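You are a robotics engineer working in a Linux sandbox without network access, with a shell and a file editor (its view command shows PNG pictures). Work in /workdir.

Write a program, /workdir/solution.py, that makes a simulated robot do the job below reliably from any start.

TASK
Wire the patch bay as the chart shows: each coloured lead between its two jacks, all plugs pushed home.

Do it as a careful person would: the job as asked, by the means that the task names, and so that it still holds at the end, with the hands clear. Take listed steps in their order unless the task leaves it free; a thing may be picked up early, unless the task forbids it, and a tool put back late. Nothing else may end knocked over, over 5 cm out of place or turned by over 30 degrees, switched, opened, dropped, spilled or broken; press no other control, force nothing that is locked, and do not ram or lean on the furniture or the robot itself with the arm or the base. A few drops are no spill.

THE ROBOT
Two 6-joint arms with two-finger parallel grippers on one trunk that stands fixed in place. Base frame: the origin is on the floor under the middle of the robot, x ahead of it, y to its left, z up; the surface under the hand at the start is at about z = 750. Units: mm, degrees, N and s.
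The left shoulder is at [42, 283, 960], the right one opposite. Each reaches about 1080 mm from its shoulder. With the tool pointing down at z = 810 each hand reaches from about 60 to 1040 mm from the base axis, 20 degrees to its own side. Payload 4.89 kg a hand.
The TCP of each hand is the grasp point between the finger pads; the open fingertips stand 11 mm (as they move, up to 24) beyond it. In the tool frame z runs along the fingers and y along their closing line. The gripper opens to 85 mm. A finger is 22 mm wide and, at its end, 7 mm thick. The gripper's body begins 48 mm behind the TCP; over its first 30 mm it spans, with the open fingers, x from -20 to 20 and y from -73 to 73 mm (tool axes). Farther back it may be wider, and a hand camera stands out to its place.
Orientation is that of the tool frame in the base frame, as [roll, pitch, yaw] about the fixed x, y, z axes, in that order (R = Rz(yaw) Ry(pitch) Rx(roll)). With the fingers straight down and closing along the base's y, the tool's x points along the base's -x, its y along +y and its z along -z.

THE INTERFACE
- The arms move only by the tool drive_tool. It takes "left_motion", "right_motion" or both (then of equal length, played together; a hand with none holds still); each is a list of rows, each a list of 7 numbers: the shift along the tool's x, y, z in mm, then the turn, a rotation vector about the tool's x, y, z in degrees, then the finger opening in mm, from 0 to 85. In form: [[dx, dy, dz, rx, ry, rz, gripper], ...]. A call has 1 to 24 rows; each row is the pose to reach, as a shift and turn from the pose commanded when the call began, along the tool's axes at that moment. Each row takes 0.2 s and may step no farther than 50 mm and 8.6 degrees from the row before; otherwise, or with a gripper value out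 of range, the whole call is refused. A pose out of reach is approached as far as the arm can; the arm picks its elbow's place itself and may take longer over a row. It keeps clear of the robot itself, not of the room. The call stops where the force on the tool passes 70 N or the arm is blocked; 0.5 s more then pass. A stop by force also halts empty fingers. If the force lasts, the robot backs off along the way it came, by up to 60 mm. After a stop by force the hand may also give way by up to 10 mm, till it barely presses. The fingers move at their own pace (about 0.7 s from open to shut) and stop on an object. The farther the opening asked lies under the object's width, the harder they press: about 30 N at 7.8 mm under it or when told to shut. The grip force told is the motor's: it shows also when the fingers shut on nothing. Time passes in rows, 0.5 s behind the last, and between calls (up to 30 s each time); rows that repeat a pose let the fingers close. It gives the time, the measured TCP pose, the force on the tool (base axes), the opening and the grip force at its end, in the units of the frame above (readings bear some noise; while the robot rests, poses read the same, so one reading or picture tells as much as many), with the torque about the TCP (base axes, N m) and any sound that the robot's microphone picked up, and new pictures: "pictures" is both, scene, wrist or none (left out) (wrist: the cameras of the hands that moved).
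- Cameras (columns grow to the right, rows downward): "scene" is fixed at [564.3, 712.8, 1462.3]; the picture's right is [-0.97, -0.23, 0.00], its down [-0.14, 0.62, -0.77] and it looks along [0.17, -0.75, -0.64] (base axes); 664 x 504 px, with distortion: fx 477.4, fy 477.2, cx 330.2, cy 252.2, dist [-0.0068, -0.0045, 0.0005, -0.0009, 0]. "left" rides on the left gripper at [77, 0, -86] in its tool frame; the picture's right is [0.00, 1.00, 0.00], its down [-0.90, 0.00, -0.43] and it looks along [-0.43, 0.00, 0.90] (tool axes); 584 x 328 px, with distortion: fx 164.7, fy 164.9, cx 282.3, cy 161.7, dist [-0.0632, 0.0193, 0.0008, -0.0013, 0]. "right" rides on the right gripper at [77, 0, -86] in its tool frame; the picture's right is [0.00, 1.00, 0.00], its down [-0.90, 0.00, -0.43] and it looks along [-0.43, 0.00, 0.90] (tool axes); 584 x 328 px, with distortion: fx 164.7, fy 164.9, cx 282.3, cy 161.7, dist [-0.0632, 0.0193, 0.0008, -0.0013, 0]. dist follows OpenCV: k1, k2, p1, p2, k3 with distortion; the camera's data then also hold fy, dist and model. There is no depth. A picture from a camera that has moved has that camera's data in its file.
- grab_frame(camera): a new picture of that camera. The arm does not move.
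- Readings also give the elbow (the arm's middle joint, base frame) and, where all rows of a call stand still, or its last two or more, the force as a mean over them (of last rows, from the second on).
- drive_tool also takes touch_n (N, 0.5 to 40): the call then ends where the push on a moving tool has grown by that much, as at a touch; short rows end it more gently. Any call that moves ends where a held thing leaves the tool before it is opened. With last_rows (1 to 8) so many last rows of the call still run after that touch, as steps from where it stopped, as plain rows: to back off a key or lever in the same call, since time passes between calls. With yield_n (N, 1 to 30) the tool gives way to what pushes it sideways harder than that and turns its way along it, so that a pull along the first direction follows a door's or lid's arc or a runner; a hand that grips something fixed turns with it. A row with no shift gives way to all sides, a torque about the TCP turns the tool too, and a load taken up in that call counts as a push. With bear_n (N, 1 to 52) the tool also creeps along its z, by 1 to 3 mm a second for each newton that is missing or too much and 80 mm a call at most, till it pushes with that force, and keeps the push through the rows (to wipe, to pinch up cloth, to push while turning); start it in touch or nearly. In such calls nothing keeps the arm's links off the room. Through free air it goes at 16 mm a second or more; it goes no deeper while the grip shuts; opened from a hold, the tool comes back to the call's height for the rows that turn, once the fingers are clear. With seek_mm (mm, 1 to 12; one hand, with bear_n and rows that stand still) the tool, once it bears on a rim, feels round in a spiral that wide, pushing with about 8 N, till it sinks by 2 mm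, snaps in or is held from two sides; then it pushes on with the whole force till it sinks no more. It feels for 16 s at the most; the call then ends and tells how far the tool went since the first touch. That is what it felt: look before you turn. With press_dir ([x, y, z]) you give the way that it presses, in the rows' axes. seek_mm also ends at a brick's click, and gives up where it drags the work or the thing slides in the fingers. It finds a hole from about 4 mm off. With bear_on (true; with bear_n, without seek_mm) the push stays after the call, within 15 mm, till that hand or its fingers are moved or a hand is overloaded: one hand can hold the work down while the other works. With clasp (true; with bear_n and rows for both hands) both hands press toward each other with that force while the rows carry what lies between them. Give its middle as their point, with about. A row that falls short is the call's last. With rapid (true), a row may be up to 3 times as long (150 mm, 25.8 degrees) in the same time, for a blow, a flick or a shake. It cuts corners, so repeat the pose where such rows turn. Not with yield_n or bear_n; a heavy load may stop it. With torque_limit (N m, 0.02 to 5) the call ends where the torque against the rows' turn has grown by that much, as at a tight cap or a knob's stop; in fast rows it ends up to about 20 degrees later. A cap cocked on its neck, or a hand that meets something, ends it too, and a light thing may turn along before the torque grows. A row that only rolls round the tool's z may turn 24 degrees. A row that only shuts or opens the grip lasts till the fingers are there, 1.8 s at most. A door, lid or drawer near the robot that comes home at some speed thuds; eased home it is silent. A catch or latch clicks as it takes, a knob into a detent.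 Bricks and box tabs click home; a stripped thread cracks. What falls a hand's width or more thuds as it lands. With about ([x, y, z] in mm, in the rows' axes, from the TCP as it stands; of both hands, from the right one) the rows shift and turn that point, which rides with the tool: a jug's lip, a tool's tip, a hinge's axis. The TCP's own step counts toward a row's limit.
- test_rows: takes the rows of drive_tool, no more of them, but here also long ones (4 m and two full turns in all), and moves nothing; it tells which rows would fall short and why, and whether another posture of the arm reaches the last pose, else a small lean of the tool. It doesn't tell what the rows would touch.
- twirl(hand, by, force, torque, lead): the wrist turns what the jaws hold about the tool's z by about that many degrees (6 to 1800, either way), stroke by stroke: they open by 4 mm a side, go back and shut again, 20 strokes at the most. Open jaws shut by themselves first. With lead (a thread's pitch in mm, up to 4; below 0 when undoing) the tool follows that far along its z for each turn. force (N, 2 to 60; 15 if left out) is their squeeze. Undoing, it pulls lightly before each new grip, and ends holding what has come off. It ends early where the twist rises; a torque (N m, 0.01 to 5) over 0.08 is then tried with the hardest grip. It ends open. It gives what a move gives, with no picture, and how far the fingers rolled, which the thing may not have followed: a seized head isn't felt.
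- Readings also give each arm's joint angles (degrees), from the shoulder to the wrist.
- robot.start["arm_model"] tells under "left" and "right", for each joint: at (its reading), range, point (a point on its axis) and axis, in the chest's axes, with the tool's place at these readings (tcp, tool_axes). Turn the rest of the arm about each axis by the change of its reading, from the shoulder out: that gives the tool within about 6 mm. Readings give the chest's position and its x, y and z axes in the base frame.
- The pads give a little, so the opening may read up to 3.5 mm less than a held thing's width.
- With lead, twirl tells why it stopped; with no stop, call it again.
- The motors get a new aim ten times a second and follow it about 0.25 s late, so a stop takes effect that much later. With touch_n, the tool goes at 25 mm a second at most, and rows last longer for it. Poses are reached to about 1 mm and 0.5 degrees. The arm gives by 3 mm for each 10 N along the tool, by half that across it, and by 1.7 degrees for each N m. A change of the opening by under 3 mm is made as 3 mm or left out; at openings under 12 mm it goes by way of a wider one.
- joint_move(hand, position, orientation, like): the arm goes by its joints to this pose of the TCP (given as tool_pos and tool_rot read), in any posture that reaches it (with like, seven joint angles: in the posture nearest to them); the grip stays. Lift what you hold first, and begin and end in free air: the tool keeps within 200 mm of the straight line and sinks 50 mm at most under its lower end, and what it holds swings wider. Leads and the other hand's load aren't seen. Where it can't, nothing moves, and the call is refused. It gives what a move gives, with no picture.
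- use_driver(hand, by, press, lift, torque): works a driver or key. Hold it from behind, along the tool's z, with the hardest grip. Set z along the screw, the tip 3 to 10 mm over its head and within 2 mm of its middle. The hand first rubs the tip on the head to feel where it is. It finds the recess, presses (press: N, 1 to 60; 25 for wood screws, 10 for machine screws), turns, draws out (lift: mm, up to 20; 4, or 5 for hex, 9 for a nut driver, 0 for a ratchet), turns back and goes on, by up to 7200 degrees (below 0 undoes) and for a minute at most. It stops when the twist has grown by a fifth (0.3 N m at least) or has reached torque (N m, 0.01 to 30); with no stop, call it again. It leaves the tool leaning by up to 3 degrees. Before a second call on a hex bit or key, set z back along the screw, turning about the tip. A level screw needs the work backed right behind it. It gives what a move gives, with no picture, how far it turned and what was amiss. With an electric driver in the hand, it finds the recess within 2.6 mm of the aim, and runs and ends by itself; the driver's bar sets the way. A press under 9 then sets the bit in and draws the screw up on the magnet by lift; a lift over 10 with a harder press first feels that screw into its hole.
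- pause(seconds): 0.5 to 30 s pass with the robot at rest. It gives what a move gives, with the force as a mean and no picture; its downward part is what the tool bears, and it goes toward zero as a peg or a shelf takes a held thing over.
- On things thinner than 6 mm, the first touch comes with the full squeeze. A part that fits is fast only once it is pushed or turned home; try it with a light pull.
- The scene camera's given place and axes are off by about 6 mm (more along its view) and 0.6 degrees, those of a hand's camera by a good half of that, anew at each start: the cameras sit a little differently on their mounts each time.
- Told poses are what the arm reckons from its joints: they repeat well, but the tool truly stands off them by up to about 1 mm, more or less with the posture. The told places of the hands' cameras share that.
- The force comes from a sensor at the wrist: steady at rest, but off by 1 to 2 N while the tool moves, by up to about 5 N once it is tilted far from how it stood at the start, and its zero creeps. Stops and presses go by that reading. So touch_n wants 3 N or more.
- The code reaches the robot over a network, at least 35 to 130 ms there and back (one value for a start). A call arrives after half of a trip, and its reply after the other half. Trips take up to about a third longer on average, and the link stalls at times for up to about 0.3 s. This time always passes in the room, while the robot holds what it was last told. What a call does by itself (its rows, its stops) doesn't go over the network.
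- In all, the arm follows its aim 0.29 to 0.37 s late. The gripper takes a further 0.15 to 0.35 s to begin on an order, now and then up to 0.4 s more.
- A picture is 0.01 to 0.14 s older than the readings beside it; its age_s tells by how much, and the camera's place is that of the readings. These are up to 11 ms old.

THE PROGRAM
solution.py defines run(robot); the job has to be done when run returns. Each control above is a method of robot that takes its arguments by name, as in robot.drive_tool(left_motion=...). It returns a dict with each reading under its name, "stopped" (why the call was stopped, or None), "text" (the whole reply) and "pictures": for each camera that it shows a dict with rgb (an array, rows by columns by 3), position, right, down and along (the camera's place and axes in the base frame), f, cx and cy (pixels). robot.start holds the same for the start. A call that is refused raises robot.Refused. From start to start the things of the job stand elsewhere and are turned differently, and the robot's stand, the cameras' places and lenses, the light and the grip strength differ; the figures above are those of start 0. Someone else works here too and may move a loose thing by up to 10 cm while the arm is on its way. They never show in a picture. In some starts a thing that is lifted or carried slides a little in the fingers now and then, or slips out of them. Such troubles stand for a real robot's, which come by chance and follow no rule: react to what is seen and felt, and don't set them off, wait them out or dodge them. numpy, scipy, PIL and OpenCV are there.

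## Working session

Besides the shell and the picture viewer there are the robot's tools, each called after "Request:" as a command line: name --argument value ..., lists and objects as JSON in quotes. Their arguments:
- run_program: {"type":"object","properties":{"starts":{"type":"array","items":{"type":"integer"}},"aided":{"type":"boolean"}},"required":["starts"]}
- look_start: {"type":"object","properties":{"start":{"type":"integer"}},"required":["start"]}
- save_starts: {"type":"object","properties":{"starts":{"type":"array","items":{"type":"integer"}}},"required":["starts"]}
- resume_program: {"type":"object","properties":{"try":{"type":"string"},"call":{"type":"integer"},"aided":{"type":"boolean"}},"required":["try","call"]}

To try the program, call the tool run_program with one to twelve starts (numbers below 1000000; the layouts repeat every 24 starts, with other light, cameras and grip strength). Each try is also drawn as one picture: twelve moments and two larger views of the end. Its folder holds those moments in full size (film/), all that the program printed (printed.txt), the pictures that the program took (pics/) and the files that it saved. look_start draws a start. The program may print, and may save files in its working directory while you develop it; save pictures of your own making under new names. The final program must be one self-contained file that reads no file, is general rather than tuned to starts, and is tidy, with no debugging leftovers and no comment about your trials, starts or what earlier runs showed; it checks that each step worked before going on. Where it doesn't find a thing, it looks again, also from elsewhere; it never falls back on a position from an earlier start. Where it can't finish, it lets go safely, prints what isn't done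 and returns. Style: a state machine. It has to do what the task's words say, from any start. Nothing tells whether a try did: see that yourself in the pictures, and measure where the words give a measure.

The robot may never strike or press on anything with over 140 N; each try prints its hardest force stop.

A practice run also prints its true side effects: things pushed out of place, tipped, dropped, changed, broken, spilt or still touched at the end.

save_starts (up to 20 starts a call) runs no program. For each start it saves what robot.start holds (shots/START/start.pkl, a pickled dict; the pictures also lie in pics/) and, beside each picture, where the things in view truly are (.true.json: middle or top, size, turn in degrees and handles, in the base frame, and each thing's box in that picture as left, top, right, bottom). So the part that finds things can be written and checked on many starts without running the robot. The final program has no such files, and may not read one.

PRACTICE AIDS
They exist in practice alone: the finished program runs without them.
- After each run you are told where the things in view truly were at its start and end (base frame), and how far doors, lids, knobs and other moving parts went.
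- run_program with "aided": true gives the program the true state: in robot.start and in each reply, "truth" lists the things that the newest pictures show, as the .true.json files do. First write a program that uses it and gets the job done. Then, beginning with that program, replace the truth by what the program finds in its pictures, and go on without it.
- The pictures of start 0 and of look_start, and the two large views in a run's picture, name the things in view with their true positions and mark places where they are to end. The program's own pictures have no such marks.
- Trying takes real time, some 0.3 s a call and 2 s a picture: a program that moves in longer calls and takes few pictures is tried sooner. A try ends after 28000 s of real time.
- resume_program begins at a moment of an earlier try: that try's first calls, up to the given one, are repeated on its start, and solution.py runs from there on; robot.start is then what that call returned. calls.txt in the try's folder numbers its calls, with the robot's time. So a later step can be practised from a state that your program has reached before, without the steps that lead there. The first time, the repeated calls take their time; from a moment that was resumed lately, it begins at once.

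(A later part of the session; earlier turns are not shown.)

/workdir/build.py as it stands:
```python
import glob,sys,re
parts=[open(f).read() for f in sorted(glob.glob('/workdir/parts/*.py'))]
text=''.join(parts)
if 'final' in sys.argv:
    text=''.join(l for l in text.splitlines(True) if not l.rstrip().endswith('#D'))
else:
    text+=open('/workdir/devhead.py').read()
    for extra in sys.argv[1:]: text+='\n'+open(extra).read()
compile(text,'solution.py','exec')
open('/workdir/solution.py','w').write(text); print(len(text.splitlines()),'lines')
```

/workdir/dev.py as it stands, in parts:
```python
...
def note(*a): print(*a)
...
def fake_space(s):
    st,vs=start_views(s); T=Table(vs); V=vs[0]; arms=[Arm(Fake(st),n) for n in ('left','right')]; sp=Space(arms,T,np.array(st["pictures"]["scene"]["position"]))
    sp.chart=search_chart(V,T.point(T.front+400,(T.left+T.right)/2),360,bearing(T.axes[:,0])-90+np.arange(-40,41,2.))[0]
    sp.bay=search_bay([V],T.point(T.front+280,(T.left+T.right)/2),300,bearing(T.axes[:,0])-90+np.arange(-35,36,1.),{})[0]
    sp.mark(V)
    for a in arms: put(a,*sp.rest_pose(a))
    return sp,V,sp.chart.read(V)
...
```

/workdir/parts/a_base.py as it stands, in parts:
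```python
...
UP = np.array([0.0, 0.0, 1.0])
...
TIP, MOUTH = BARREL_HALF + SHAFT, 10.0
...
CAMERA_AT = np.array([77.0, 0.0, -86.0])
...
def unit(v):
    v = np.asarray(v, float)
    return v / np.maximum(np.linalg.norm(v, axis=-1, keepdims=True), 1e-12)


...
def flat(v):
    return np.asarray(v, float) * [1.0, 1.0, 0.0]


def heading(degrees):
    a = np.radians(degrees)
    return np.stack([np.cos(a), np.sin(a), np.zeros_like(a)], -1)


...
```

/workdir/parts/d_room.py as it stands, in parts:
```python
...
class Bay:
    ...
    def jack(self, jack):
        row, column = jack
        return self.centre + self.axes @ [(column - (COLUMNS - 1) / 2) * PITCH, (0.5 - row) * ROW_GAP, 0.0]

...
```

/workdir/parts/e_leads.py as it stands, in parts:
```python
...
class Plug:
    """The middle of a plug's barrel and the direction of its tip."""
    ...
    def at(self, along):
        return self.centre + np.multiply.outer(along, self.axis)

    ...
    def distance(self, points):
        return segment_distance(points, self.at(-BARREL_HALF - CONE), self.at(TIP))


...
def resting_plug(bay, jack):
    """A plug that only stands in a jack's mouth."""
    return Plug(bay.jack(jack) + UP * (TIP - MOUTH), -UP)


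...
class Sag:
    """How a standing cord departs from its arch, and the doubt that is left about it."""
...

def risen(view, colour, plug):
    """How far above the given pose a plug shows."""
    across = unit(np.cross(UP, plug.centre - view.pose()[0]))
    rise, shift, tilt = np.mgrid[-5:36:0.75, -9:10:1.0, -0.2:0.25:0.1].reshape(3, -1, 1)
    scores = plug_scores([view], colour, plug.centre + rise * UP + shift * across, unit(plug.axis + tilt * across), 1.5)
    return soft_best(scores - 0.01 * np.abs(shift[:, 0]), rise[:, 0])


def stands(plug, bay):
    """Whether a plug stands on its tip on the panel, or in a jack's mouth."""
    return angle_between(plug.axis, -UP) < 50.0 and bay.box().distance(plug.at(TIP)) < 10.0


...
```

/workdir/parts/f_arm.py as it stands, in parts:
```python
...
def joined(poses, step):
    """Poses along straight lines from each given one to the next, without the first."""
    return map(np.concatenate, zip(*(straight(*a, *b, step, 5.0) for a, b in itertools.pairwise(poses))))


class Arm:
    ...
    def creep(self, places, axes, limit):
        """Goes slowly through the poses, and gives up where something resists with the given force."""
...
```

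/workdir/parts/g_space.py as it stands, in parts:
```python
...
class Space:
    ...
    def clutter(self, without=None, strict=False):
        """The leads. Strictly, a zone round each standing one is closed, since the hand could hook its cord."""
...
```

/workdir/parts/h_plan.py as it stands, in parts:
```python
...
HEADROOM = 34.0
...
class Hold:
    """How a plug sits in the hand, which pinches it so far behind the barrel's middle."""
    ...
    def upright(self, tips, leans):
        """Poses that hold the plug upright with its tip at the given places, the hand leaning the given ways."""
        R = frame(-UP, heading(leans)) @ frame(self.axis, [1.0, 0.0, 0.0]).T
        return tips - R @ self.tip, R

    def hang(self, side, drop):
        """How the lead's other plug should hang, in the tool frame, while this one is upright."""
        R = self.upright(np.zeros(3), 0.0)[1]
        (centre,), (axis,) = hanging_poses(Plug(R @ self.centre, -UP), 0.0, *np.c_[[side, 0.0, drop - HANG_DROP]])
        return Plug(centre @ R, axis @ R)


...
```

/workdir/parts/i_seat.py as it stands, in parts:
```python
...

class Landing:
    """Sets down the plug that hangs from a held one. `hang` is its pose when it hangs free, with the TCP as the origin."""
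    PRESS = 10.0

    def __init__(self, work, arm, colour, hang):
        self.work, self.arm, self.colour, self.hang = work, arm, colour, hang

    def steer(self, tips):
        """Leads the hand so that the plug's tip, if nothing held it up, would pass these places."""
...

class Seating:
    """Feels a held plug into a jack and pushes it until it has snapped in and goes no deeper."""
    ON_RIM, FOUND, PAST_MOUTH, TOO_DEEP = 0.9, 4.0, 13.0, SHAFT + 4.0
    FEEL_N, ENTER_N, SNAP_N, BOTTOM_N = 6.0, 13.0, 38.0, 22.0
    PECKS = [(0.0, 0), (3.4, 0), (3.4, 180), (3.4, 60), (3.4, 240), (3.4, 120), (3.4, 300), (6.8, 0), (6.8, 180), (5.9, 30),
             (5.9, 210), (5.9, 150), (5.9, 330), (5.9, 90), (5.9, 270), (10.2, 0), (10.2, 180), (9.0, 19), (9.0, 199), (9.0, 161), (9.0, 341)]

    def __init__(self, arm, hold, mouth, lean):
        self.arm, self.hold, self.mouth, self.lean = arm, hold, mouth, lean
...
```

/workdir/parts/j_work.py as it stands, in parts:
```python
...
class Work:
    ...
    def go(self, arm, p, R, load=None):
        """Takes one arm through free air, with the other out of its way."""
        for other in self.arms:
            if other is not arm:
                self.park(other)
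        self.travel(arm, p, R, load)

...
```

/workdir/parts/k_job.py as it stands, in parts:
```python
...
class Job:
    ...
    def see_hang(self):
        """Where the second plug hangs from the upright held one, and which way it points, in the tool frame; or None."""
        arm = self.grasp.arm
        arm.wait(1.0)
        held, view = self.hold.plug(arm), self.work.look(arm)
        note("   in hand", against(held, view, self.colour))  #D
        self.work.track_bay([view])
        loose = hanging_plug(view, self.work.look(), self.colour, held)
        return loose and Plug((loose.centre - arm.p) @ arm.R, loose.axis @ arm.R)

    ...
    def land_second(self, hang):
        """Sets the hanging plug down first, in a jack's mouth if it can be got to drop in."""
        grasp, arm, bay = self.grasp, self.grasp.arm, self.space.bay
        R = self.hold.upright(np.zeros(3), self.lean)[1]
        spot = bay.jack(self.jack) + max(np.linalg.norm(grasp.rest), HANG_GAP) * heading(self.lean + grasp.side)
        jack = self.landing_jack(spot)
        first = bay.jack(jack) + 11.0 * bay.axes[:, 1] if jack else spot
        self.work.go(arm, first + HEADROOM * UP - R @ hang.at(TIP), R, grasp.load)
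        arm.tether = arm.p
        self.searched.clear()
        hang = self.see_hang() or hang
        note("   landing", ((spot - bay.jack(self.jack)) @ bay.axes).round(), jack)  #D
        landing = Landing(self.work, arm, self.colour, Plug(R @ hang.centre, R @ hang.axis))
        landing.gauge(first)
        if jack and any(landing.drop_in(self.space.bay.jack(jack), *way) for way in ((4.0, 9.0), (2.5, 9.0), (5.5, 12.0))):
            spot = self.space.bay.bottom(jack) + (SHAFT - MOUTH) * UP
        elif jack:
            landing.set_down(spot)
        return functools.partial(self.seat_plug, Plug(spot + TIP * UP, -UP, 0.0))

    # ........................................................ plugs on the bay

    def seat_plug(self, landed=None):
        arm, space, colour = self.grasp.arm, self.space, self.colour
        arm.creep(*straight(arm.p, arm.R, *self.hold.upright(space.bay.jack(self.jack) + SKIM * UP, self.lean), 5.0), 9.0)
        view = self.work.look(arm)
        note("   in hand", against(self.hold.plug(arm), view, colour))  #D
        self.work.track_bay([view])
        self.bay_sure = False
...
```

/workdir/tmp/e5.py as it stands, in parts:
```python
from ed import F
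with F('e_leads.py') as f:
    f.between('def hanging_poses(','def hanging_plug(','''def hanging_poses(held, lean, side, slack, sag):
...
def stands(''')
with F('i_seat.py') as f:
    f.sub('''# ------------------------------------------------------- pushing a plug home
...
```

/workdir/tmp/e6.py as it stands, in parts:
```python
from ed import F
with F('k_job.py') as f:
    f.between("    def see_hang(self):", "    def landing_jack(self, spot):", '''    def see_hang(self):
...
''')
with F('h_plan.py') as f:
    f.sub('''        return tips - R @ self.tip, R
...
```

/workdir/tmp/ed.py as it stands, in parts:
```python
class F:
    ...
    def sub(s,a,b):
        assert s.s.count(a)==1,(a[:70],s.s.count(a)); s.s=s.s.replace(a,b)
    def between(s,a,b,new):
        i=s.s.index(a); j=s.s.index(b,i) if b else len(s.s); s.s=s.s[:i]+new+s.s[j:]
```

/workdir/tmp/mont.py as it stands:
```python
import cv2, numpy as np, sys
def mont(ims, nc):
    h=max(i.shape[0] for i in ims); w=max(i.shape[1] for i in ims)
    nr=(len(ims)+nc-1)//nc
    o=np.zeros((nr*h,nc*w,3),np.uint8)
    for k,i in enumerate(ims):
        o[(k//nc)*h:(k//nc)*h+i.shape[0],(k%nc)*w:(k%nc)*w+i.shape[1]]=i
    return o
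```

```bash
cd /workdir/tmp && cat > e7.py <<'EOF'
from ed import F
with F('i_seat.py') as f:
    f.between("class Landing:", "class Seating:", '''def strokes(mouth, hang, eye):
    """Where to lead the tip of a hanging plug so that it is dragged into a jack's mouth: to and fro, the way it tilts.

    Its distance from the eye is least sure, so each stroke is meant for a plug that hangs a little nearer than the last."""
    sight, way = unit(hang.at(TIP) - eye), unit(flat(hang.axis))
    tips = [mouth - 8.0 * UP + nearer * sight + along * way for nearer in np.arange(-8.0, 15.5, 2.3) for along in (13.0, -19.0)]
    return [tips[0] + 14.0 * UP, *tips, mouth - 12.0 * UP]


''')
with F('e_leads.py') as f:
    f.between("def risen(", "def stands(", "")
with F('h_plan.py') as f:
    f.sub("return Plug(centre @ R, axis @ R)", "return Plug(centre @ R, axis @ R, 0.0)")
with F('k_job.py') as f:
    f.sub("Plug((loose.centre - arm.p) @ arm.R, loose.axis @ arm.R)", "Plug((loose.centre - arm.p) @ arm.R, loose.axis @ arm.R, loose.score)")
    f.between("        first = bay.jack(jack) + 11.0", "    # ........................................................ plugs on the bay", '''        self.work.go(arm, (bay.jack(jack) if jack else spot) + HEADROOM * UP - R @ hang.at(TIP), R, grasp.load)
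        arm.tether = arm.p
        self.searched.clear()
        if (seen := self.see_hang()) and seen.score > hang.score - 0.08:
            hang = seen
        note("   landing", ((spot - bay.jack(self.jack)) @ bay.axes).round(), jack, hang is seen)  #D
        hang = Plug(R @ hang.centre, R @ hang.axis)
        if jack:
            tips, landed = strokes(self.space.bay.jack(jack), hang, R @ CAMERA_AT), resting_plug(self.space.bay, jack).centre
        else:
            tips, landed = [spot + 12.0 * UP] * 4 + [spot - 12.0 * UP], spot + TIP * UP
        arm.creep(*joined([(arm.p, R), *((tip - hang.at(TIP), R) for tip in tips)], 5.0), 9.0)
        return functools.partial(self.seat_plug, Plug(landed, -UP, 0.0))

''')
EOF
python3 e7.py; cd ..; cat > tmp/j1.py <<'EOF'
from dev import *
import dev; dev.note=lambda *a:None
sp,V,w=fake_space(5)
def col(jack): 
    above = sp.bay.jack(jack) + UP * np.arange(20.0, 150.0, 15.0)[:, None]
    return sp.clutter().distance(above, 60.0).round()
def cfg(seated,loose):
    sp.seated=dict(seated); sp.loose={c:resting_plug(sp.bay,j) for c,j in loose.items()}; sp.sags={c:Sag(doubt=5.) for c in set(seated.values())}
cfg({(0,6):'purple',(0,4):'white',(1,4):'white'},{'purple':(1,5)}); print('orange IN6',col((1,6)),'IN7',col((1,7)))
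cfg({(0,4):'white',(1,4):'white'},{}); print('purple IN5',col((1,5)))
cfg({(0,3):'green'},{'green':(1,3)}); print('white IN4',col((1,4)))
cfg({(0,0):'red',(1,1):'red',(0,1):'blue',(1,0):'blue'},{}); print('yellow IN2',col((1,2)))
sp.seated={(0,0):'red'}
for a in (-97,-120,-135):
    sp.loose={'red':Plug(sp.bay.jack((0,0))+45*heading(sp.bay.yaw+a)+TIP*UP,-UP)}; print('blue IN0 red at',a,col((1,0)),'IN1',col((1,1)))
EOF
./py tmp/j1.py; cat parts/g_space.py | head -150
```

```text
orange IN6 [40. 40. 35. 35. 34. 34. 34. 35. 35.] IN7 [60. 60. 60. 60. 60. 60. 60. 60. 60.]
purple IN5 [40. 40. 40. 40. 40. 40. 40. 41. 42.]
white IN4 [40. 40. 40. 40. 40. 40. 40. 40. 41.]
yellow IN2 [40. 40. 40. 40. 41. 42. 44. 46. 50.]
blue IN0 red at -97 [20. 20. 20. 20. 21. 20. 21. 22. 24.] IN1 [50. 49. 49. 49. 50. 50. 50. 50. 51.]
blue IN0 red at -120 [34. 34. 34. 34. 34. 34. 34. 34. 35.] IN1 [60. 60. 60. 60. 60. 60. 60. 60. 60.]
blue IN0 red at -135 [45. 45. 45. 45. 45. 45. 45. 45. 45.] IN1 [60. 60. 60. 60. 60. 60. 60. 60. 60.]


# ------------------------------------------------------------ room to move in

BLOCKED = 1000.0


def penalty(gap, berth, limit=0.0):
    """Nothing for a gap that exceeds the limit by the berth, BLOCKED and more for one under the limit."""
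    return 6.0 * ramp(gap, limit + berth, limit) ** 2 + (gap < limit) * (BLOCKED + 10.0 * (limit - gap))


class Clutter:
    """Beads that the hand must not touch, beads of cords that give way, and zones to stay out of."""

    def __init__(self, rigid, soft, zones=None):
        self.rigid, self.soft = np.concatenate([NO_BEADS, *rigid]), np.concatenate([NO_BEADS, *soft])
        self.strict, self.zones = zones is not None, zones or []
        self.tree = cKDTree(np.concatenate([self.rigid[:, :3], self.soft[:, :3], [[0.0, 0.0, -1e4]]]))

    def plus(self, rigid=(), soft=()):
        return Clutter([self.rigid, *rigid], [self.soft, *soft])

    def distance(self, points, most):
        return np.minimum(self.tree.query(points, distance_upper_bound=most)[0], most)


@dataclasses.dataclass(frozen=True)
class Outlook:
    """Where a camera may stand, how far apart its views should be and how high in the picture the thing should show.

    The camera may be asked to keep to one side of the thing, and out of line with its twin."""
    distances: tuple
    elevations: tuple
    apart: float = 65.0
    raised: float = 18.0
    side: np.ndarray = None
    twin: np.ndarray = None


class Space:
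    """Everything that the arms must keep clear of, and what it costs to come near it."""

    def __init__(self, arms, table, eye):
        self.arms, self.table, self.eye = arms, table, eye
        self.bay = self.chart = None
        self.lying = {}
        self.seated = {}
        self.loose = {}
        self.sags = {}
        self.chance = np.random.default_rng(0)

    def jacks_of(self, colour):
        return [jack for jack, holder in self.seated.items() if holder == colour]

    def taken(self):
        """The jacks that a plug is home in or stands in."""
        return [jack for jack in JACKS if jack in self.seated or any(rests_in(plug, self.bay, jack) for plug in self.loose.values())]

    def ends(self, colour):
        """The two plugs of a lead that has one or both of them home."""
        plugs = [seated_plug(self.bay, jack) for jack in self.jacks_of(colour)]
        return plugs if len(plugs) == 2 else [plugs[0], self.loose[colour]]

    def cord(self, colour):
        return self.sags.get(colour, Sag()).beads(arch(*self.ends(colour)))

    def wired(self, wiring):
        """This space as it would be with the given leads in their jacks."""
        space = copy.copy(self)
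        space.seated = self.seated | {jack: colour for colour, jacks in wiring.items() for jack in jacks}
        space.sags = self.sags | {colour: Sag() for colour, jacks in wiring.items() if len(self.jacks_of(colour)) < len(jacks)}
        space.lying = {colour: lead for colour, lead in self.lying.items() if colour not in wiring}
        return space

    def shifted(self, colour, plug):
        """This space as it would be with a lead's loose plug elsewhere."""
        space = copy.copy(self)
        space.loose, space.sags = self.loose | {colour: plug}, self.sags | {colour: Sag()}
        return space

    def spans(self):
        """The two ends on the panel of each lead that is wired."""
        ends = ([self.bay.jack(jack) for jack in self.jacks_of(colour)] for colour in dict.fromkeys(self.seated.values()))
        return [pair for pair in ends if len(pair) == 2]

    def under_chart(self, colour):
        """Whether a lying lead's cord runs out of sight at the chart's foot."""
        lead = self.lying[colour]
        return len(lead.plugs) == 2 and 0 < len(lead.cord) < 18 and self.chart.box().distance(lead.cord[:, :3]).min() < 20.0

    def fixtures(self):
        """The bay and the chart; until they are found, a block over the middle of the table stands in for them."""
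        if self.bay is None or self.chart is None:
            table = self.table
            return [table.block((table.front + 120, table.back), (table.right + 200, table.left - 200), (0.0, 280.0))]
        return [self.bay.box(), self.chart.box(12.0)]

    def clutter(self, without=None, strict=False):
        """The leads. Strictly, a zone round each standing one is closed, since the hand could hook its cord."""
        rigid = [lead.beads for colour, lead in self.lying.items() if colour != without]
        soft, zones = [], []
        for colour in sorted(set(self.seated.values()) - {without}):
            plugs, cord = self.ends(colour), self.cord(colour)
            rigid += [own[own[:, 2] > PANEL_Z] if k < len(self.jacks_of(colour)) else own
                      for k, own in enumerate(plug.beads() for plug in plugs)]
            soft += [cord, beads(np.linspace(cord[:11:2, :3], cord[:-12:-2, :3], 5)[1:-1], 0.0)]
            feet = flat([plug.at(TIP) for plug in plugs] + list(cord[5::4, :3]))
            axes = frame(UP, feet[1] - feet[0] + 1e-3)
            low, high, doubt = (feet @ axes).min(0), (feet @ axes).max(0), 24.0 if plugs[1].score else 55.0
            zones.append(Box(axes @ (low + high) / 2 + UP * (PANEL_Z + ARCH_HEIGHT / 2), axes, (high - low) / 2 + [doubt, doubt, ARCH_HEIGHT / 2]))
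        return Clutter(rigid, soft, zones if strict else None)

    def cost(self, arm, p, R, opening, clutter, berth=6.0, load=None):
        """The cost of each tool pose; `load` gives the balls that a carried lead fills at such poses."""
        shape = np.broadcast_shapes(p.shape[:-1], R.shape[:-2])
        p, R = np.broadcast_to(p, shape + (3,)).reshape(-1, 3), np.broadcast_to(R, shape + (3, 3)).reshape(-1, 3, 3)
        _, room, joints = arm.kinematics.solve(p, R)
        cost = 2.0 * ramp(room, 15.0, 0.0) ** 2 + (room < 0) * (BLOCKED - 10.0 * room)
        boxes = self.table.surroundings()[1:] + self.fixtures() + clutter.zones + [Box(self.eye, np.eye(3), np.full(3, 30.0))]
        reachable = np.flatnonzero(room >= 0)
        for k in range(0, len(reachable), 500):
            part = reachable[k:k + 500]
            cost[part] += (self._arm_cost(arm, p[part], R[part], joints[part], clutter, boxes)
                           + self._hand_cost(p[part], R[part], hand_shape(opening), clutter, boxes, berth))
            if load is not None:
                cost[part] += self._load_cost(*load(p[part], R[part]), clutter, boxes)
        return cost.reshape(shape)

    def _arm_cost(self, arm, p, R, joints, clutter, boxes):
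        balls, radii = link_balls(arm_links(arm.kinematics.base, joints, p, R))
        gap = (np.min([box.distance(balls) for box in boxes] + [balls[..., 2] - TABLE_Z], axis=0) - radii).min(1)
        hand = np.stack([p - 20 * R[..., 2], p - 90 * R[..., 2], p + R @ (CAMERA_AT - [10, 0, 10])], 1)
        own = segment_distance(hand, joints[:, None, 0], joints[:, None, 1]).min(1) - 100.0
        other = next(a for a in self.arms if a is not arm)
        apart = other.waiting.query(np.concatenate([balls[:, 5:], hand], 1), distance_upper_bound=190.0)[0].min(1) - 125.0
        leads = (clutter.distance(balls[:, -13:], 90.0) - radii[-13:]).min(1)
        return penalty(np.min([gap, own, apart], axis=0), 22.0, 6.0) + 2 * ramp(leads, 30.0, 0.0) + 10 * ramp(leads, 5.0, -20.0)

    def _hand_cost(self, p, R, shape, clutter, boxes, berth):
        corners = p[:, None] + shape.corners @ R.transpose(0, 2, 1)
        cost = penalty(corners[..., 2].min(1) - TABLE_Z, max(berth - 6.0, 0.01))
        middle = p - 55 * R[..., 2]
        gap = np.full(len(p), FAR)
        for box in boxes:
            near = box.distance(middle) < 135 + berth
            gap[near] = np.minimum(gap[near], box.distance(corners[near]).min(1, initial=FAR))

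        def gaps(things):
            inside = np.all((things[:, :3] > middle.min(0) - 170) & (things[:, :3] < middle.max(0) + 170), axis=1)
```

```bash
cd /workdir && python3 build.py tmp/x_abort.py && cat > tmp/j2.py <<'EOF'
from dev import *
h=Hold(35.,6.); p=h.hang(-90.,56.); R=h.upright(np.zeros(3),0.)[1]
print(R@(p.centre-h.centre),R@p.axis)
print(np.array(strokes(np.zeros(3),Plug(R@p.centre,R@p.axis),R@CAMERA_AT)).round()[[0,1,2,3,-3,-2,-1]])
EOF
./py tmp/j2.py; mkdir -p bak/r033 && cp parts/*.py bak/r033/
```

```text
2962 lines
[ -0. -45. -56.] [ 0.08182664  0.16776948 -0.98242445]
[[ 11.  13.  12.]
 [ 11.  13.  -2.]
 [ -3. -16.  -2.]
 [  9.  13.  -4.]
 [ -4.   9. -19.]
 [-18. -20. -19.]
 [  0.   0. -12.]]
```

Request:
run_program --starts '[101,105,113,115,116,118,216,217,218,219,222,223]' --aided true

```text
start 101: the program ran to its end; ended at 2895 s after 1295 calls; force stops 0; side effects: none; picture: runs/033_start101/film.png
truly, at the start (base frame, mm): red lead middle [782.0, 111.0, 762.0]; red plug middle [726.0, 184.0, 757.0], turned -154.0 degrees; red plug middle [761.0, 202.0, 757.0], turned -154.0 degrees; blue lead middle [846.0, -563.0, 762.0]; blue plug middle [926.0, -514.0, 757.0], turned 109.0 degrees; blue plug middle [940.0, -552.0, 757.0], turned 109.0 degrees; yellow lead middle [694.0, -426.0, 762.0]; yellow plug middle [786.0, -433.0, 757.0], turned 74.0 degrees; yellow plug middle [776.0, -471.0, 757.0], turned 74.0 degrees; green lead middle [932.0, 302.0, 762.0]; green plug middle [840.0, 285.0, 757.0], turned -91.0 degrees; green plug middle [840.0, 325.0, 757.0], turned -91.0 degrees; white lead middle [940.0, 183.0, 762.0]; white plug middle [864.0, 130.0, 757.0], turned -66.0 degrees; white plug middle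 [847.0, 166.0, 757.0], turned -66.0 degrees; purple lead middle [874.0, -388.0, 762.0]
truly, at the end (base frame, mm): red lead middle [858.0, 8.0, 899.0]; red plug middle [875.0, 41.0, 809.0], turned 64.0 degrees; red plug middle [825.0, -15.0, 809.0], turned 103.0 degrees; blue lead middle [849.0, 10.0, 899.0]; blue plug middle [887.0, 3.0, 809.0], turned 56.0 degrees; blue plug middle [814.0, 23.0, 809.0], turned 58.0 degrees; yellow lead middle [877.0, -70.0, 900.0]; yellow plug middle [898.0, -36.0, 809.0], turned 64.0 degrees; yellow plug middle [847.0, -92.0, 809.0], turned 73.0 degrees; green lead middle [899.0, -124.0, 898.0]; green plug middle [909.0, -74.0, 809.0], turned 77.0 degrees; green plug middle [869.0, -169.0, 809.0], turned 74.0 degrees; white lead middle [890.0, -128.0, 900.0]; white plug middle [920.0, -113.0, 809.0], turned 63.0 degrees; white plug middle [858.0, -130.0, 809.0], turned 75.0 degrees; purple lead middle [923.0, -223.0, 900.0]

start 105: the program ran to its end; ended at 2511 s after 1140 calls; force stops 0; side effects: none; picture: runs/033_start105/film.png
truly, at the start (base frame, mm): red lead middle [682.0, 97.0, 762.0]; red plug middle [667.0, 189.0, 757.0], turned 177.0 degrees; red plug middle [707.0, 188.0, 757.0], turned 177.0 degrees; blue lead middle [734.0, -500.0, 762.0]; blue plug middle [824.0, -524.0, 757.0], turned 64.0 degrees; blue plug middle [807.0, -560.0, 757.0], turned 64.0 degrees; yellow lead middle [826.0, -475.0, 762.0]; yellow plug middle [918.0, -464.0, 757.0], turned 86.0 degrees; yellow plug middle [916.0, -504.0, 757.0], turned 86.0 degrees; green lead middle [932.0, 302.0, 762.0]; green plug middle [840.0, 285.0, 757.0], turned -91.0 degrees; green plug middle [840.0, 325.0, 757.0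], turned -91.0 degrees; white lead middle [981.0, 167.0, 762.0]; white plug middle [902.0, 119.0, 757.0], turned -70.0 degrees; white plug middle [888.0, 156.0, 757.0], turned -70.0 degrees; purple lead middle [754.0, -375.0, 762.0]
truly, at the end (base frame, mm): red lead middle [868.0, 1.0, 899.0]; red plug middle [891.0, 31.0, 809.0], turned 59.0 degrees; red plug middle [831.0, -14.0, 809.0], turned 97.0 degrees; blue lead middle [859.0, 0.0, 898.0]; blue plug middle [894.0, -9.0, 809.0], turned 58.0 degrees; blue plug middle [827.0, 25.0, 809.0], turned 63.0 degrees; yellow lead middle [871.0, -72.0, 900.0]; yellow plug middle [898.0, -49.0, 809.0], turned 79.0 degrees; yellow plug middle [837.0, -94.0, 809.0], turned 79.0 degrees; green lead middle [882.0, -135.0, 898.0]; green plug middle [901.0, -89.0, 809.0], turned 75.0 degrees; green plug middle [844.0, -174.0, 809.0], turned 89.0 degrees; white lead middle [873.0, -138.0, 900.0]; white plug middle [904.0, -129.0, 809.0], turned 63.0 degrees; white plug middle [841.0, -134.0, 809.0], turned 65.0 degrees; purple lead middle [887.0, -238.0, 900.0]

start 113: the program ran to its end; ended at 2299 s after 1051 calls; force stops 0; side effects: none; picture: runs/033_start113/film.png
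truly, at the start (base frame, mm): red lead middle [631.0, 42.0, 762.0]; red plug middle [621.0, 134.0, 757.0], turned 174.0 degrees; red plug middle [660.0, 131.0, 757.0], turned 174.0 degrees; blue lead middle [733.0, -641.0, 762.0]; blue plug middle [802.0, -579.0, 757.0], turned 120.0 degrees; blue plug middle [823.0, -613.0, 757.0], turned 120.0 degrees; yellow lead middle [807.0, -496.0, 762.0]; yellow plug middle [899.0, -487.0, 757.0], turned 84.0 degrees; yellow plug middle [896.0, -527.0, 757.0], turned 85.0 degrees; green lead middle [882.0, 252.0, 762.0]; green plug middle [790.0, 235.0, 757.0], turned -91.0 degrees; green plug middle [790.0, 275.0, 757.0], turned -91.0 degrees; white lead middle [866.0, 116.0, 758.0]; white plug middle [775.0, 143.0, 757.0], turned -122.0 degrees; white plug middle [794.0, 178.0, 757.0], turned -119.0 degrees; purple lead middle [792.0, -433.0, 762.0]
truly, at the end (base frame, mm): red lead middle [886.0, 17.0, 899.0]; red plug middle [919.0, 34.0, 809.0], turned 33.0 degrees; red plug middle [846.0, 14.0, 809.0], turned 71.0 degrees; blue lead middle [878.0, 24.0, 898.0]; blue plug middle [908.0, -4.0, 809.0], turned 43.0 degrees; blue plug middle [857.0, 52.0, 809.0], turned 31.0 degrees; yellow lead middle [864.0, -54.0, 900.0]; yellow plug middle [897.0, -42.0, 809.0], turned 70.0 degrees; yellow plug middle [824.0, -63.0, 809.0], turned 66.0 degrees; green lead middle [850.0, -116.0, 898.0]; green plug middle [886.0, -81.0, 809.0], turned 56.0 degrees; green plug middle [802.0, -140.0, 809.0], turned 78.0 degrees; white lead middle [844.0, -111.0, 901.0]; white plug middle [875.0, -119.0, 809.0], turned 62.0 degrees; white plug middle [813.0, -102.0, 809.0], turned 66.0 degrees; purple lead middle [819.0, -216.0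, 900.0]

start 115: the program ran to its end; ended at 2548 s after 1142 calls; force stops 0; side effects: none; picture: runs/033_start115/film.png
truly, at the start (base frame, mm): red lead middle [654.0, 38.0, 762.0]; red plug middle [641.0, 130.0, 757.0], turned 176.0 degrees; red plug middle [681.0, 128.0, 757.0], turned 176.0 degrees; blue lead middle [882.0, -628.0, 762.0]; blue plug middle [960.0, -577.0, 757.0], turned 111.0 degrees; blue plug middle [975.0, -614.0, 757.0], turned 111.0 degrees; yellow lead middle [850.0, -519.0, 762.0]; yellow plug middle [937.0, -485.0, 757.0], turned 100.0 degrees; yellow plug middle [945.0, -524.0, 757.0], turned 100.0 degrees; green lead middle [882.0, 252.0, 762.0]; green plug middle [790.0, 235.0, 757.0], turned -91.0 degrees; green plug middle [790.0, 275.0, 757.0], turned -91.0 degrees; white lead middle [943.0, 215.0, 762.0]; white plug middle [875.0, 151.0, 757.0], turned -58.0 degrees; white plug middle [853.0, 184.0, 757.0], turned -58.0 degrees; purple lead middle [613.0, -395.0, 762.0]
truly, at the end (base frame, mm): red lead middle [811.0, 18.0, 899.0]; red plug middle [831.0, 49.0, 809.0], turned 62.0 degrees; red plug middle [778.0, -4.0, 809.0], turned 98.0 degrees; blue lead middle [801.0, 22.0, 898.0]; blue plug middle [840.0, 11.0, 809.0], turned 73.0 degrees; blue plug middle [769.0, 35.0, 809.0], turned 55.0 degrees; yellow lead middle [828.0, -58.0, 900.0]; yellow plug middle [849.0, -29.0, 809.0], turned 76.0 degrees; yellow plug middle [796.0, -82.0, 809.0], turned 84.0 degrees; green lead middle [845.0, -116.0, 898.0]; green plug middle [858.0, -68.0, 809.0], turned 86.0 degrees; green plug middle [814.0, -160.0, 809.0], turned 107.0 degrees; white lead middle [839.0, -119.0, 900.0]; white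 plug middle [867.0, -106.0, 809.0], turned 93.0 degrees; white plug middle [805.0, -121.0, 809.0], turned 96.0 degrees; purple lead middle [863.0, -217.0, 900.0]

start 116: the program ran to its end; ended at 2376 s after 1096 calls; force stops 0; side effects: none; picture: runs/033_start116/film.png
truly, at the start (base frame, mm): red lead middle [724.0, 232.0, 762.0]; red plug middle [668.0, 306.0, 757.0], turned -154.0 degrees; red plug middle [704.0, 324.0, 757.0], turned -154.0 degrees; blue lead middle [892.0, -543.0, 762.0]; blue plug middle [979.0, -511.0, 757.0], turned 97.0 degrees; blue plug middle [985.0, -551.0, 757.0], turned 98.0 degrees; yellow lead middle [887.0, -391.0, 754.0]; yellow plug middle [980.0, -412.0, 757.0], turned 60.0 degrees; yellow plug middle [962.0, -447.0, 757.0], turned 60.0 degrees; green lead middle [932.0, 302.0, 762.0]; green plug middle [840.0, 285.0, 757.0], turned -91.0 degrees; green plug middle [840.0, 325.0, 757.0], turned -91.0 degrees; white lead middle [914.0, 208.0, 762.0]; white plug middle [853.0, 138.0, 757.0], turned -53.0 degrees; white plug middle [828.0, 169.0, 757.0], turned -53.0 degrees; purple lead middle [804.0, -331.0, 762.0]
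truly, at the end (base frame, mm): red lead middle [878.0, 17.0, 899.0]; red plug middle [905.0, 43.0, 809.0], turned 48.0 degrees; red plug middle [841.0, 3.0, 809.0], turned 64.0 degrees; blue lead middle [872.0, 18.0, 899.0]; blue plug middle [905.0, 4.0, 809.0], turned 63.0 degrees; blue plug middle [841.0, 43.0, 809.0], turned 58.0 degrees; yellow lead middle [866.0, -45.0, 898.0]; yellow plug middle [905.0, -37.0, 809.0], turned 90.0 degrees; yellow plug middle [841.0, -77.0, 809.0], turned 84.0 degrees; green lead middle [882.0, -121.0, 898.0]; green plug middle [906.0, -77.0, 809.0], turned 71.0 degrees; green plug middle [842.0, -157.0, 809.0], turned 74.0 degrees; white lead middle [874.0, -123.0, 900.0]; white plug middle [906.0, -117.0, 809.0], turned 65.0 degrees; white plug middle [842.0, -117.0, 809.0], turned 80.0 degrees; purple lead middle [879.0, -224.0, 900.0]

start 118: the program ran to its end; ended at 2777 s after 1179 calls; force stops 0; side effects: none; picture: runs/033_start118/film.png
truly, at the start (base frame, mm): red lead middle [717.0, 201.0, 762.0]; red plug middle [671.0, 281.0, 757.0], turned -162.0 degrees; red plug middle [709.0, 295.0, 757.0], turned -162.0 degrees; blue lead middle [795.0, -517.0, 762.0]; blue plug middle [888.0, -519.0, 757.0], turned 78.0 degrees; blue plug middle [880.0, -559.0, 757.0], turned 78.0 degrees; yellow lead middle [768.0, -458.0, 762.0]; yellow plug middle [858.0, -436.0, 757.0], turned 93.0 degrees; yellow plug middle [861.0, -476.0, 757.0], turned 94.0 degrees; green lead middle [932.0, 302.0, 762.0]; green plug middle [840.0, 285.0, 757.0], turned -91.0 degrees; green plug middle [840.0, 325.0, 757.0], turned -91.0 degrees; white lead middle [1028.0, 183.0, 762.0]; white plug middle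 [943.0, 147.0, 757.0], turned -78.0 degrees; white plug middle [934.0, 186.0, 757.0], turned -78.0 degrees; purple lead middle [799.0, -294.0, 762.0]
truly, at the end (base frame, mm): red lead middle [862.0, 36.0, 900.0]; red plug middle [892.0, 55.0, 809.0], turned 58.0 degrees; red plug middle [830.0, 12.0, 809.0], turned 159.0 degrees; blue lead middle [867.0, 33.0, 898.0]; blue plug middle [894.0, 15.0, 809.0], turned 67.0 degrees; blue plug middle [828.0, 52.0, 809.0], turned 41.0 degrees; yellow lead middle [857.0, -36.0, 896.0]; yellow plug middle [895.0, -25.0, 809.0], turned 92.0 degrees; yellow plug middle [833.0, -68.0, 809.0], turned 64.0 degrees; green lead middle [875.0, -111.0, 898.0]; green plug middle [897.0, -65.0, 809.0], turned 71.0 degrees; green plug middle [836.0, -147.0, 809.0], turned 85.0 degrees; white lead middle [867.0, -112.0, 900.0]; white plug middle [898.0, -105.0, 809.0], turned 74.0 degrees; white plug middle [834.0, -107.0, 809.0], turned 64.0 degrees; purple lead middle [872.0, -214.0, 900.0]

start 216: the program ran to its end; ended at 2609 s after 1115 calls; force stops 0; side effects: none; picture: runs/033_start216/film.png
truly, at the start (base frame, mm): red lead middle [697.0, 156.0, 762.0]; red plug middle [645.0, 232.0, 757.0], turned -157.0 degrees; red plug middle [681.0, 249.0, 757.0], turned -156.0 degrees; blue lead middle [847.0, -541.0, 756.0]; blue plug middle [940.0, -553.0, 757.0], turned 68.0 degrees; blue plug middle [927.0, -591.0, 757.0], turned 71.0 degrees; yellow lead middle [735.0, -526.0, 762.0]; yellow plug middle [820.0, -491.0, 757.0], turned 102.0 degrees; yellow plug middle [830.0, -523.0, 760.0], turned 96.0 degrees; green lead middle [882.0, 252.0, 762.0]; green plug middle [790.0, 235.0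, 757.0], turned -91.0 degrees; green plug middle [790.0, 275.0, 757.0], turned -91.0 degrees; white lead middle [865.0, 190.0, 762.0]; white plug middle [785.0, 143.0, 757.0], turned -71.0 degrees; white plug middle [771.0, 180.0, 757.0], turned -71.0 degrees; purple lead middle [631.0, -415.0, 762.0]
truly, at the end (base frame, mm): red lead middle [892.0, 6.0, 899.0]; red plug middle [923.0, 25.0, 809.0], turned 39.0 degrees; red plug middle [851.0, 2.0, 809.0], turned 90.0 degrees; blue lead middle [890.0, 17.0, 900.0]; blue plug middle [913.0, -13.0, 809.0], turned 74.0 degrees; blue plug middle [861.0, 40.0, 809.0], turned 86.0 degrees; yellow lead middle [871.0, -71.0, 900.0]; yellow plug middle [904.0, -52.0, 809.0], turned 55.0 degrees; yellow plug middle [833.0, -76.0, 809.0], turned 48.0 degrees; green lead middle [861.0, -129.0, 898.0]; green plug middle [895.0, -91.0, 809.0], turned 57.0 degrees; green plug middle [814.0, -154.0, 809.0], turned 59.0 degrees; white lead middle [853.0, -129.0, 900.0]; white plug middle [885.0, -130.0, 809.0], turned 58.0 degrees; white plug middle [823.0, -115.0, 809.0], turned 64.0 degrees; purple lead middle [834.0, -227.0, 900.0]

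start 217: the program ran to its end; ended at 2296 s after 1070 calls; force stops 0; side effects: none; picture: runs/033_start217/film.png
truly, at the start (base frame, mm): red lead middle [651.0, 119.0, 762.0]; red plug middle [690.0, 203.0, 757.0], turned 144.0 degrees; red plug middle [722.0, 180.0, 757.0], turned 144.0 degrees; blue lead middle [916.0, -446.0, 754.0]; blue plug middle [1007.0, -470.0, 757.0], turned 59.0 degrees; blue plug middle [989.0, -506.0, 757.0], turned 64.0 degrees; yellow lead middle [807.0, -459.0, 762.0]; yellow plug middle [897.0, -435.0, 757.0], turned 117.0 degrees; yellow plug middle [900.0, -475.0, 757.0], turned 85.0 degrees; green lead middle [919.0, 322.0, 762.0]; green plug middle [837.0, 286.0, 757.0], turned -77.0 degrees; green plug middle [828.0, 298.0, 757.0], turned -63.0 degrees; white lead middle [895.0, 188.0, 762.0]; white plug middle [803.0, 191.0, 757.0], turned -103.0 degrees; white plug middle [811.0, 230.0, 757.0], turned -103.0 degrees; purple lead middle [671.0, -344.0, 762.0]
truly, at the end (base frame, mm): red lead middle [899.0, 27.0, 899.0]; red plug middle [926.0, 50.0, 809.0], turned 51.0 degrees; red plug middle [858.0, 19.0, 809.0], turned 94.0 degrees; blue lead middle [895.0, 40.0, 900.0]; blue plug middle [921.0, 11.0, 809.0], turned 84.0 degrees; blue plug middle [863.0, 58.0, 809.0], turned 63.0 degrees; yellow lead middle [884.0, -51.0, 900.0]; yellow plug middle [916.0, -29.0, 809.0], turned 61.0 degrees; yellow plug middle [847.0, -61.0, 809.0], turned 60.0 degrees; green lead middle [876.0, -106.0, 899.0]; green plug middle [911.0, -69.0, 809.0], turned 53.0 degrees; green plug middle [837.0, -140.0, 809.0], turned 84.0 degrees; white lead middle [879.0, -116.0, 899.0]; white plug middle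 [906.0, -109.0, 809.0], turned 59.0 degrees; white plug middle [843.0, -100.0, 809.0], turned 60.0 degrees; purple lead middle [864.0, -210.0, 900.0]

start 218: the program ran to its end; ended at 2828 s after 1249 calls; force stops 0; side effects: none; picture: runs/033_start218/film.png
truly, at the start (base frame, mm): red lead middle [660.0, 152.0, 762.0]; red plug middle [641.0, 243.0, 757.0], turned 180.0 degrees; red plug middle [681.0, 244.0, 757.0], turned 180.0 degrees; blue lead middle [836.0, -457.0, 762.0]; blue plug middle [928.0, -450.0, 757.0], turned 82.0 degrees; blue plug middle [923.0, -490.0, 757.0], turned 82.0 degrees; yellow lead middle [834.0, -360.0, 755.0]; yellow plug middle [928.0, -365.0, 757.0], turned 73.0 degrees; yellow plug middle [919.0, -405.0, 757.0], turned 74.0 degrees; green lead middle [805.0, 350.0, 760.0]; green plug middle [713.0, 370.0, 757.0], turned -114.0 degrees; green plug middle [731.0, 411.0, 759.0], turned -126.0 degrees; white lead middle [943.0, 185.0, 762.0]; white plug middle [851.0, 203.0, 757.0], turned -112.0 degrees; white plug middle [865.0, 240.0, 757.0], turned -112.0 degrees; purple lead middle [724.0, -364.0, 762.0]
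truly, at the end (base frame, mm): red lead middle [844.0, 53.0, 900.0]; red plug middle [865.0, 83.0, 809.0], turned 61.0 degrees; red plug middle [810.0, 32.0, 809.0], turned 91.0 degrees; blue lead middle [837.0, 52.0, 899.0]; blue plug middle [873.0, 44.0, 809.0], turned 63.0 degrees; blue plug middle [802.0, 71.0, 809.0], turned 68.0 degrees; yellow lead middle [856.0, 5.0, 910.0]; yellow plug middle [880.0, 4.0, 809.0], turned 85.0 degrees; yellow plug middle [817.0, -6.0, 830.0], turned 88.0 degrees; green lead middle [869.0, -45.0, 909.0]; green plug middle [887.0, -35.0, 809.0], turned 68.0 degrees; green plug middle [825.0, -46.0, 830.0], turned 88.0 degrees; white lead middle [867.0, -86.0, 900.0]; white plug middle [894.0, -74.0, 809.0], turned 77.0 degrees; white plug middle [832.0, -86.0, 809.0], turned 81.0 degrees; purple lead middle [854.0, -176.0, 831.0]

start 219: the program ran to its end; ended at 2427 s after 1132 calls; force stops 0; side effects: none; picture: runs/033_start219/film.png
truly, at the start (base frame, mm): red lead middle [279.0, 574.0, 762.0]; red plug middle [228.0, 651.0, 757.0], turned -158.0 degrees; red plug middle [265.0, 666.0, 757.0], turned -157.0 degrees; blue lead middle [921.0, 194.0, 762.0]; blue plug middle [945.0, 284.0, 757.0], turned 153.0 degrees; blue plug middle [981.0, 266.0, 757.0], turned 153.0 degrees; yellow lead middle [810.0, 245.0, 762.0]; yellow plug middle [863.0, 320.0, 757.0], turned 133.0 degrees; yellow plug middle [891.0, 292.0, 757.0], turned 133.0 degrees; green lead middle [375.0, 872.0, 762.0]; green plug middle [322.0, 796.0, 757.0], turned -46.0 degrees; green plug middle [294.0, 824.0, 757.0], turned -46.0 degrees; white lead middle [398.0, 815.0, 761.0]; white plug middle [377.0, 724.0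, 757.0], turned -23.0 degrees; white plug middle [340.0, 739.0, 757.0], turned -23.0 degrees; purple lead middle [798.0, 309.0, 762.0]
truly, at the end (base frame, mm): red lead middle [561.0, 646.0, 899.0]; red plug middle [557.0, 610.0, 809.0], turned 17.0 degrees; red plug middle [582.0, 680.0, 809.0], turned -65.0 degrees; blue lead middle [576.0, 640.0, 897.0]; blue plug middle [607.0, 649.0, 809.0], turned 117.0 degrees; blue plug middle [532.0, 641.0, 809.0], turned 122.0 degrees; yellow lead middle [626.0, 581.0, 900.0]; yellow plug middle [632.0, 618.0, 809.0], turned 106.0 degrees; yellow plug middle [607.0, 547.0, 809.0], turned 113.0 degrees; green lead middle [668.0, 538.0, 898.0]; green plug middle [657.0, 587.0, 809.0], turned 115.0 degrees; green plug middle [657.0, 485.0, 809.0], turned 137.0 degrees; white lead middle [663.0, 532.0, 900.0]; white plug middle [682.0, 556.0, 809.0], turned 116.0 degrees; white plug middle [632.0, 516.0, 809.0], turned 128.0 degrees; purple lead middle [727.0, 456.0, 900.0]

start 222: the program ran to its end; ended at 2804 s after 1229 calls; force stops 0; side effects: none; picture: runs/033_start222/film.png
truly, at the start (base frame, mm): red lead middle [681.0, 189.0, 762.0]; red plug middle [665.0, 281.0, 757.0], turned 178.0 degrees; red plug middle [705.0, 280.0, 757.0], turned 178.0 degrees; blue lead middle [841.0, -404.0, 755.0]; blue plug middle [930.0, -372.0, 757.0], turned 96.0 degrees; blue plug middle [936.0, -411.0, 757.0], turned 97.0 degrees; yellow lead middle [783.0, -453.0, 761.0]; yellow plug middle [874.0, -473.0, 757.0], turned 66.0 degrees; yellow plug middle [849.0, -523.0, 757.0], turned 57.0 degrees; green lead middle [882.0, 352.0, 762.0]; green plug middle [790.0, 335.0, 757.0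], turned -91.0 degrees; green plug middle [790.0, 375.0, 757.0], turned -91.0 degrees; white lead middle [899.0, 266.0, 762.0]; white plug middle [809.0, 243.0, 757.0], turned -87.0 degrees; white plug middle [806.0, 283.0, 757.0], turned -87.0 degrees; purple lead middle [748.0, -340.0, 762.0]
truly, at the end (base frame, mm): red lead middle [812.0, 91.0, 899.0]; red plug middle [832.0, 120.0, 809.0], turned 65.0 degrees; red plug middle [776.0, 69.0, 809.0], turned 109.0 degrees; blue lead middle [804.0, 101.0, 900.0]; blue plug middle [839.0, 81.0, 809.0], turned 96.0 degrees; blue plug middle [769.0, 108.0, 809.0], turned 77.0 degrees; yellow lead middle [823.0, 12.0, 900.0]; yellow plug middle [847.0, 42.0, 809.0], turned 75.0 degrees; yellow plug middle [791.0, -10.0, 809.0], turned 63.0 degrees; green lead middle [839.0, -46.0, 898.0]; green plug middle [854.0, 2.0, 809.0], turned 89.0 degrees; green plug middle [806.0, -88.0, 809.0], turned 99.0 degrees; white lead middle [831.0, -49.0, 900.0]; white plug middle [861.0, -37.0, 809.0], turned 74.0 degrees; white plug middle [799.0, -49.0, 809.0], turned 80.0 degrees; purple lead middle [855.0, -147.0, 900.0]

start 223: the program ran to its end; ended at 2984 s after 1287 calls; force stops 0; side effects: none; picture: runs/033_start223/film.png
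truly, at the start (base frame, mm): red lead middle [750.0, 134.0, 762.0]; red plug middle [713.0, 219.0, 757.0], turned -168.0 degrees; red plug middle [752.0, 228.0, 757.0], turned -167.0 degrees; blue lead middle [910.0, -480.0, 755.0]; blue plug middle [986.0, -425.0, 757.0], turned 112.0 degrees; blue plug middle [1004.0, -462.0, 757.0], turned 113.0 degrees; yellow lead middle [828.0, -504.0, 760.0]; yellow plug middle [915.0, -537.0, 757.0], turned 62.0 degrees; yellow plug middle [885.0, -583.0, 759.0], turned 37.0 degrees; green lead middle [938.0, 305.0, 763.0]; green plug middle [843.0, 286.0, 757.0], turned -91.0 degrees; green plug middle [855.0, 357.0, 757.0], turned -106.0 degrees; white lead middle [911.0, 194.0, 762.0]; white plug middle [819.0, 182.0, 757.0], turned -94.0 degrees; white plug middle [821.0, 222.0, 757.0], turned -93.0 degrees; purple lead middle [679.0, -302.0, 762.0]
truly, at the end (base frame, mm): red lead middle [863.0, 38.0, 899.0]; red plug middle [883.0, 69.0, 809.0], turned 57.0 degrees; red plug middle [829.0, 17.0, 809.0], turned 87.0 degrees; blue lead middle [857.0, 51.0, 899.0]; blue plug middle [891.0, 30.0, 809.0], turned 88.0 degrees; blue plug middle [821.0, 56.0, 809.0], turned 78.0 degrees; yellow lead middle [876.0, -38.0, 900.0]; yellow plug middle [900.0, -9.0, 809.0], turned 77.0 degrees; yellow plug middle [845.0, -61.0, 809.0], turned 65.0 degrees; green lead middle [895.0, -98.0, 898.0]; green plug middle [908.0, -48.0, 809.0], turned 73.0 degrees; green plug middle [861.0, -140.0, 809.0], turned 93.0 degrees; white lead middle [887.0, -100.0, 900.0]; white plug middle [916.0, -87.0, 809.0], turned 76.0 degrees; white plug middle [853.0, -100.0, 809.0], turned 78.0 degrees; purple lead middle [911.0, -197.0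, 900.0]
```

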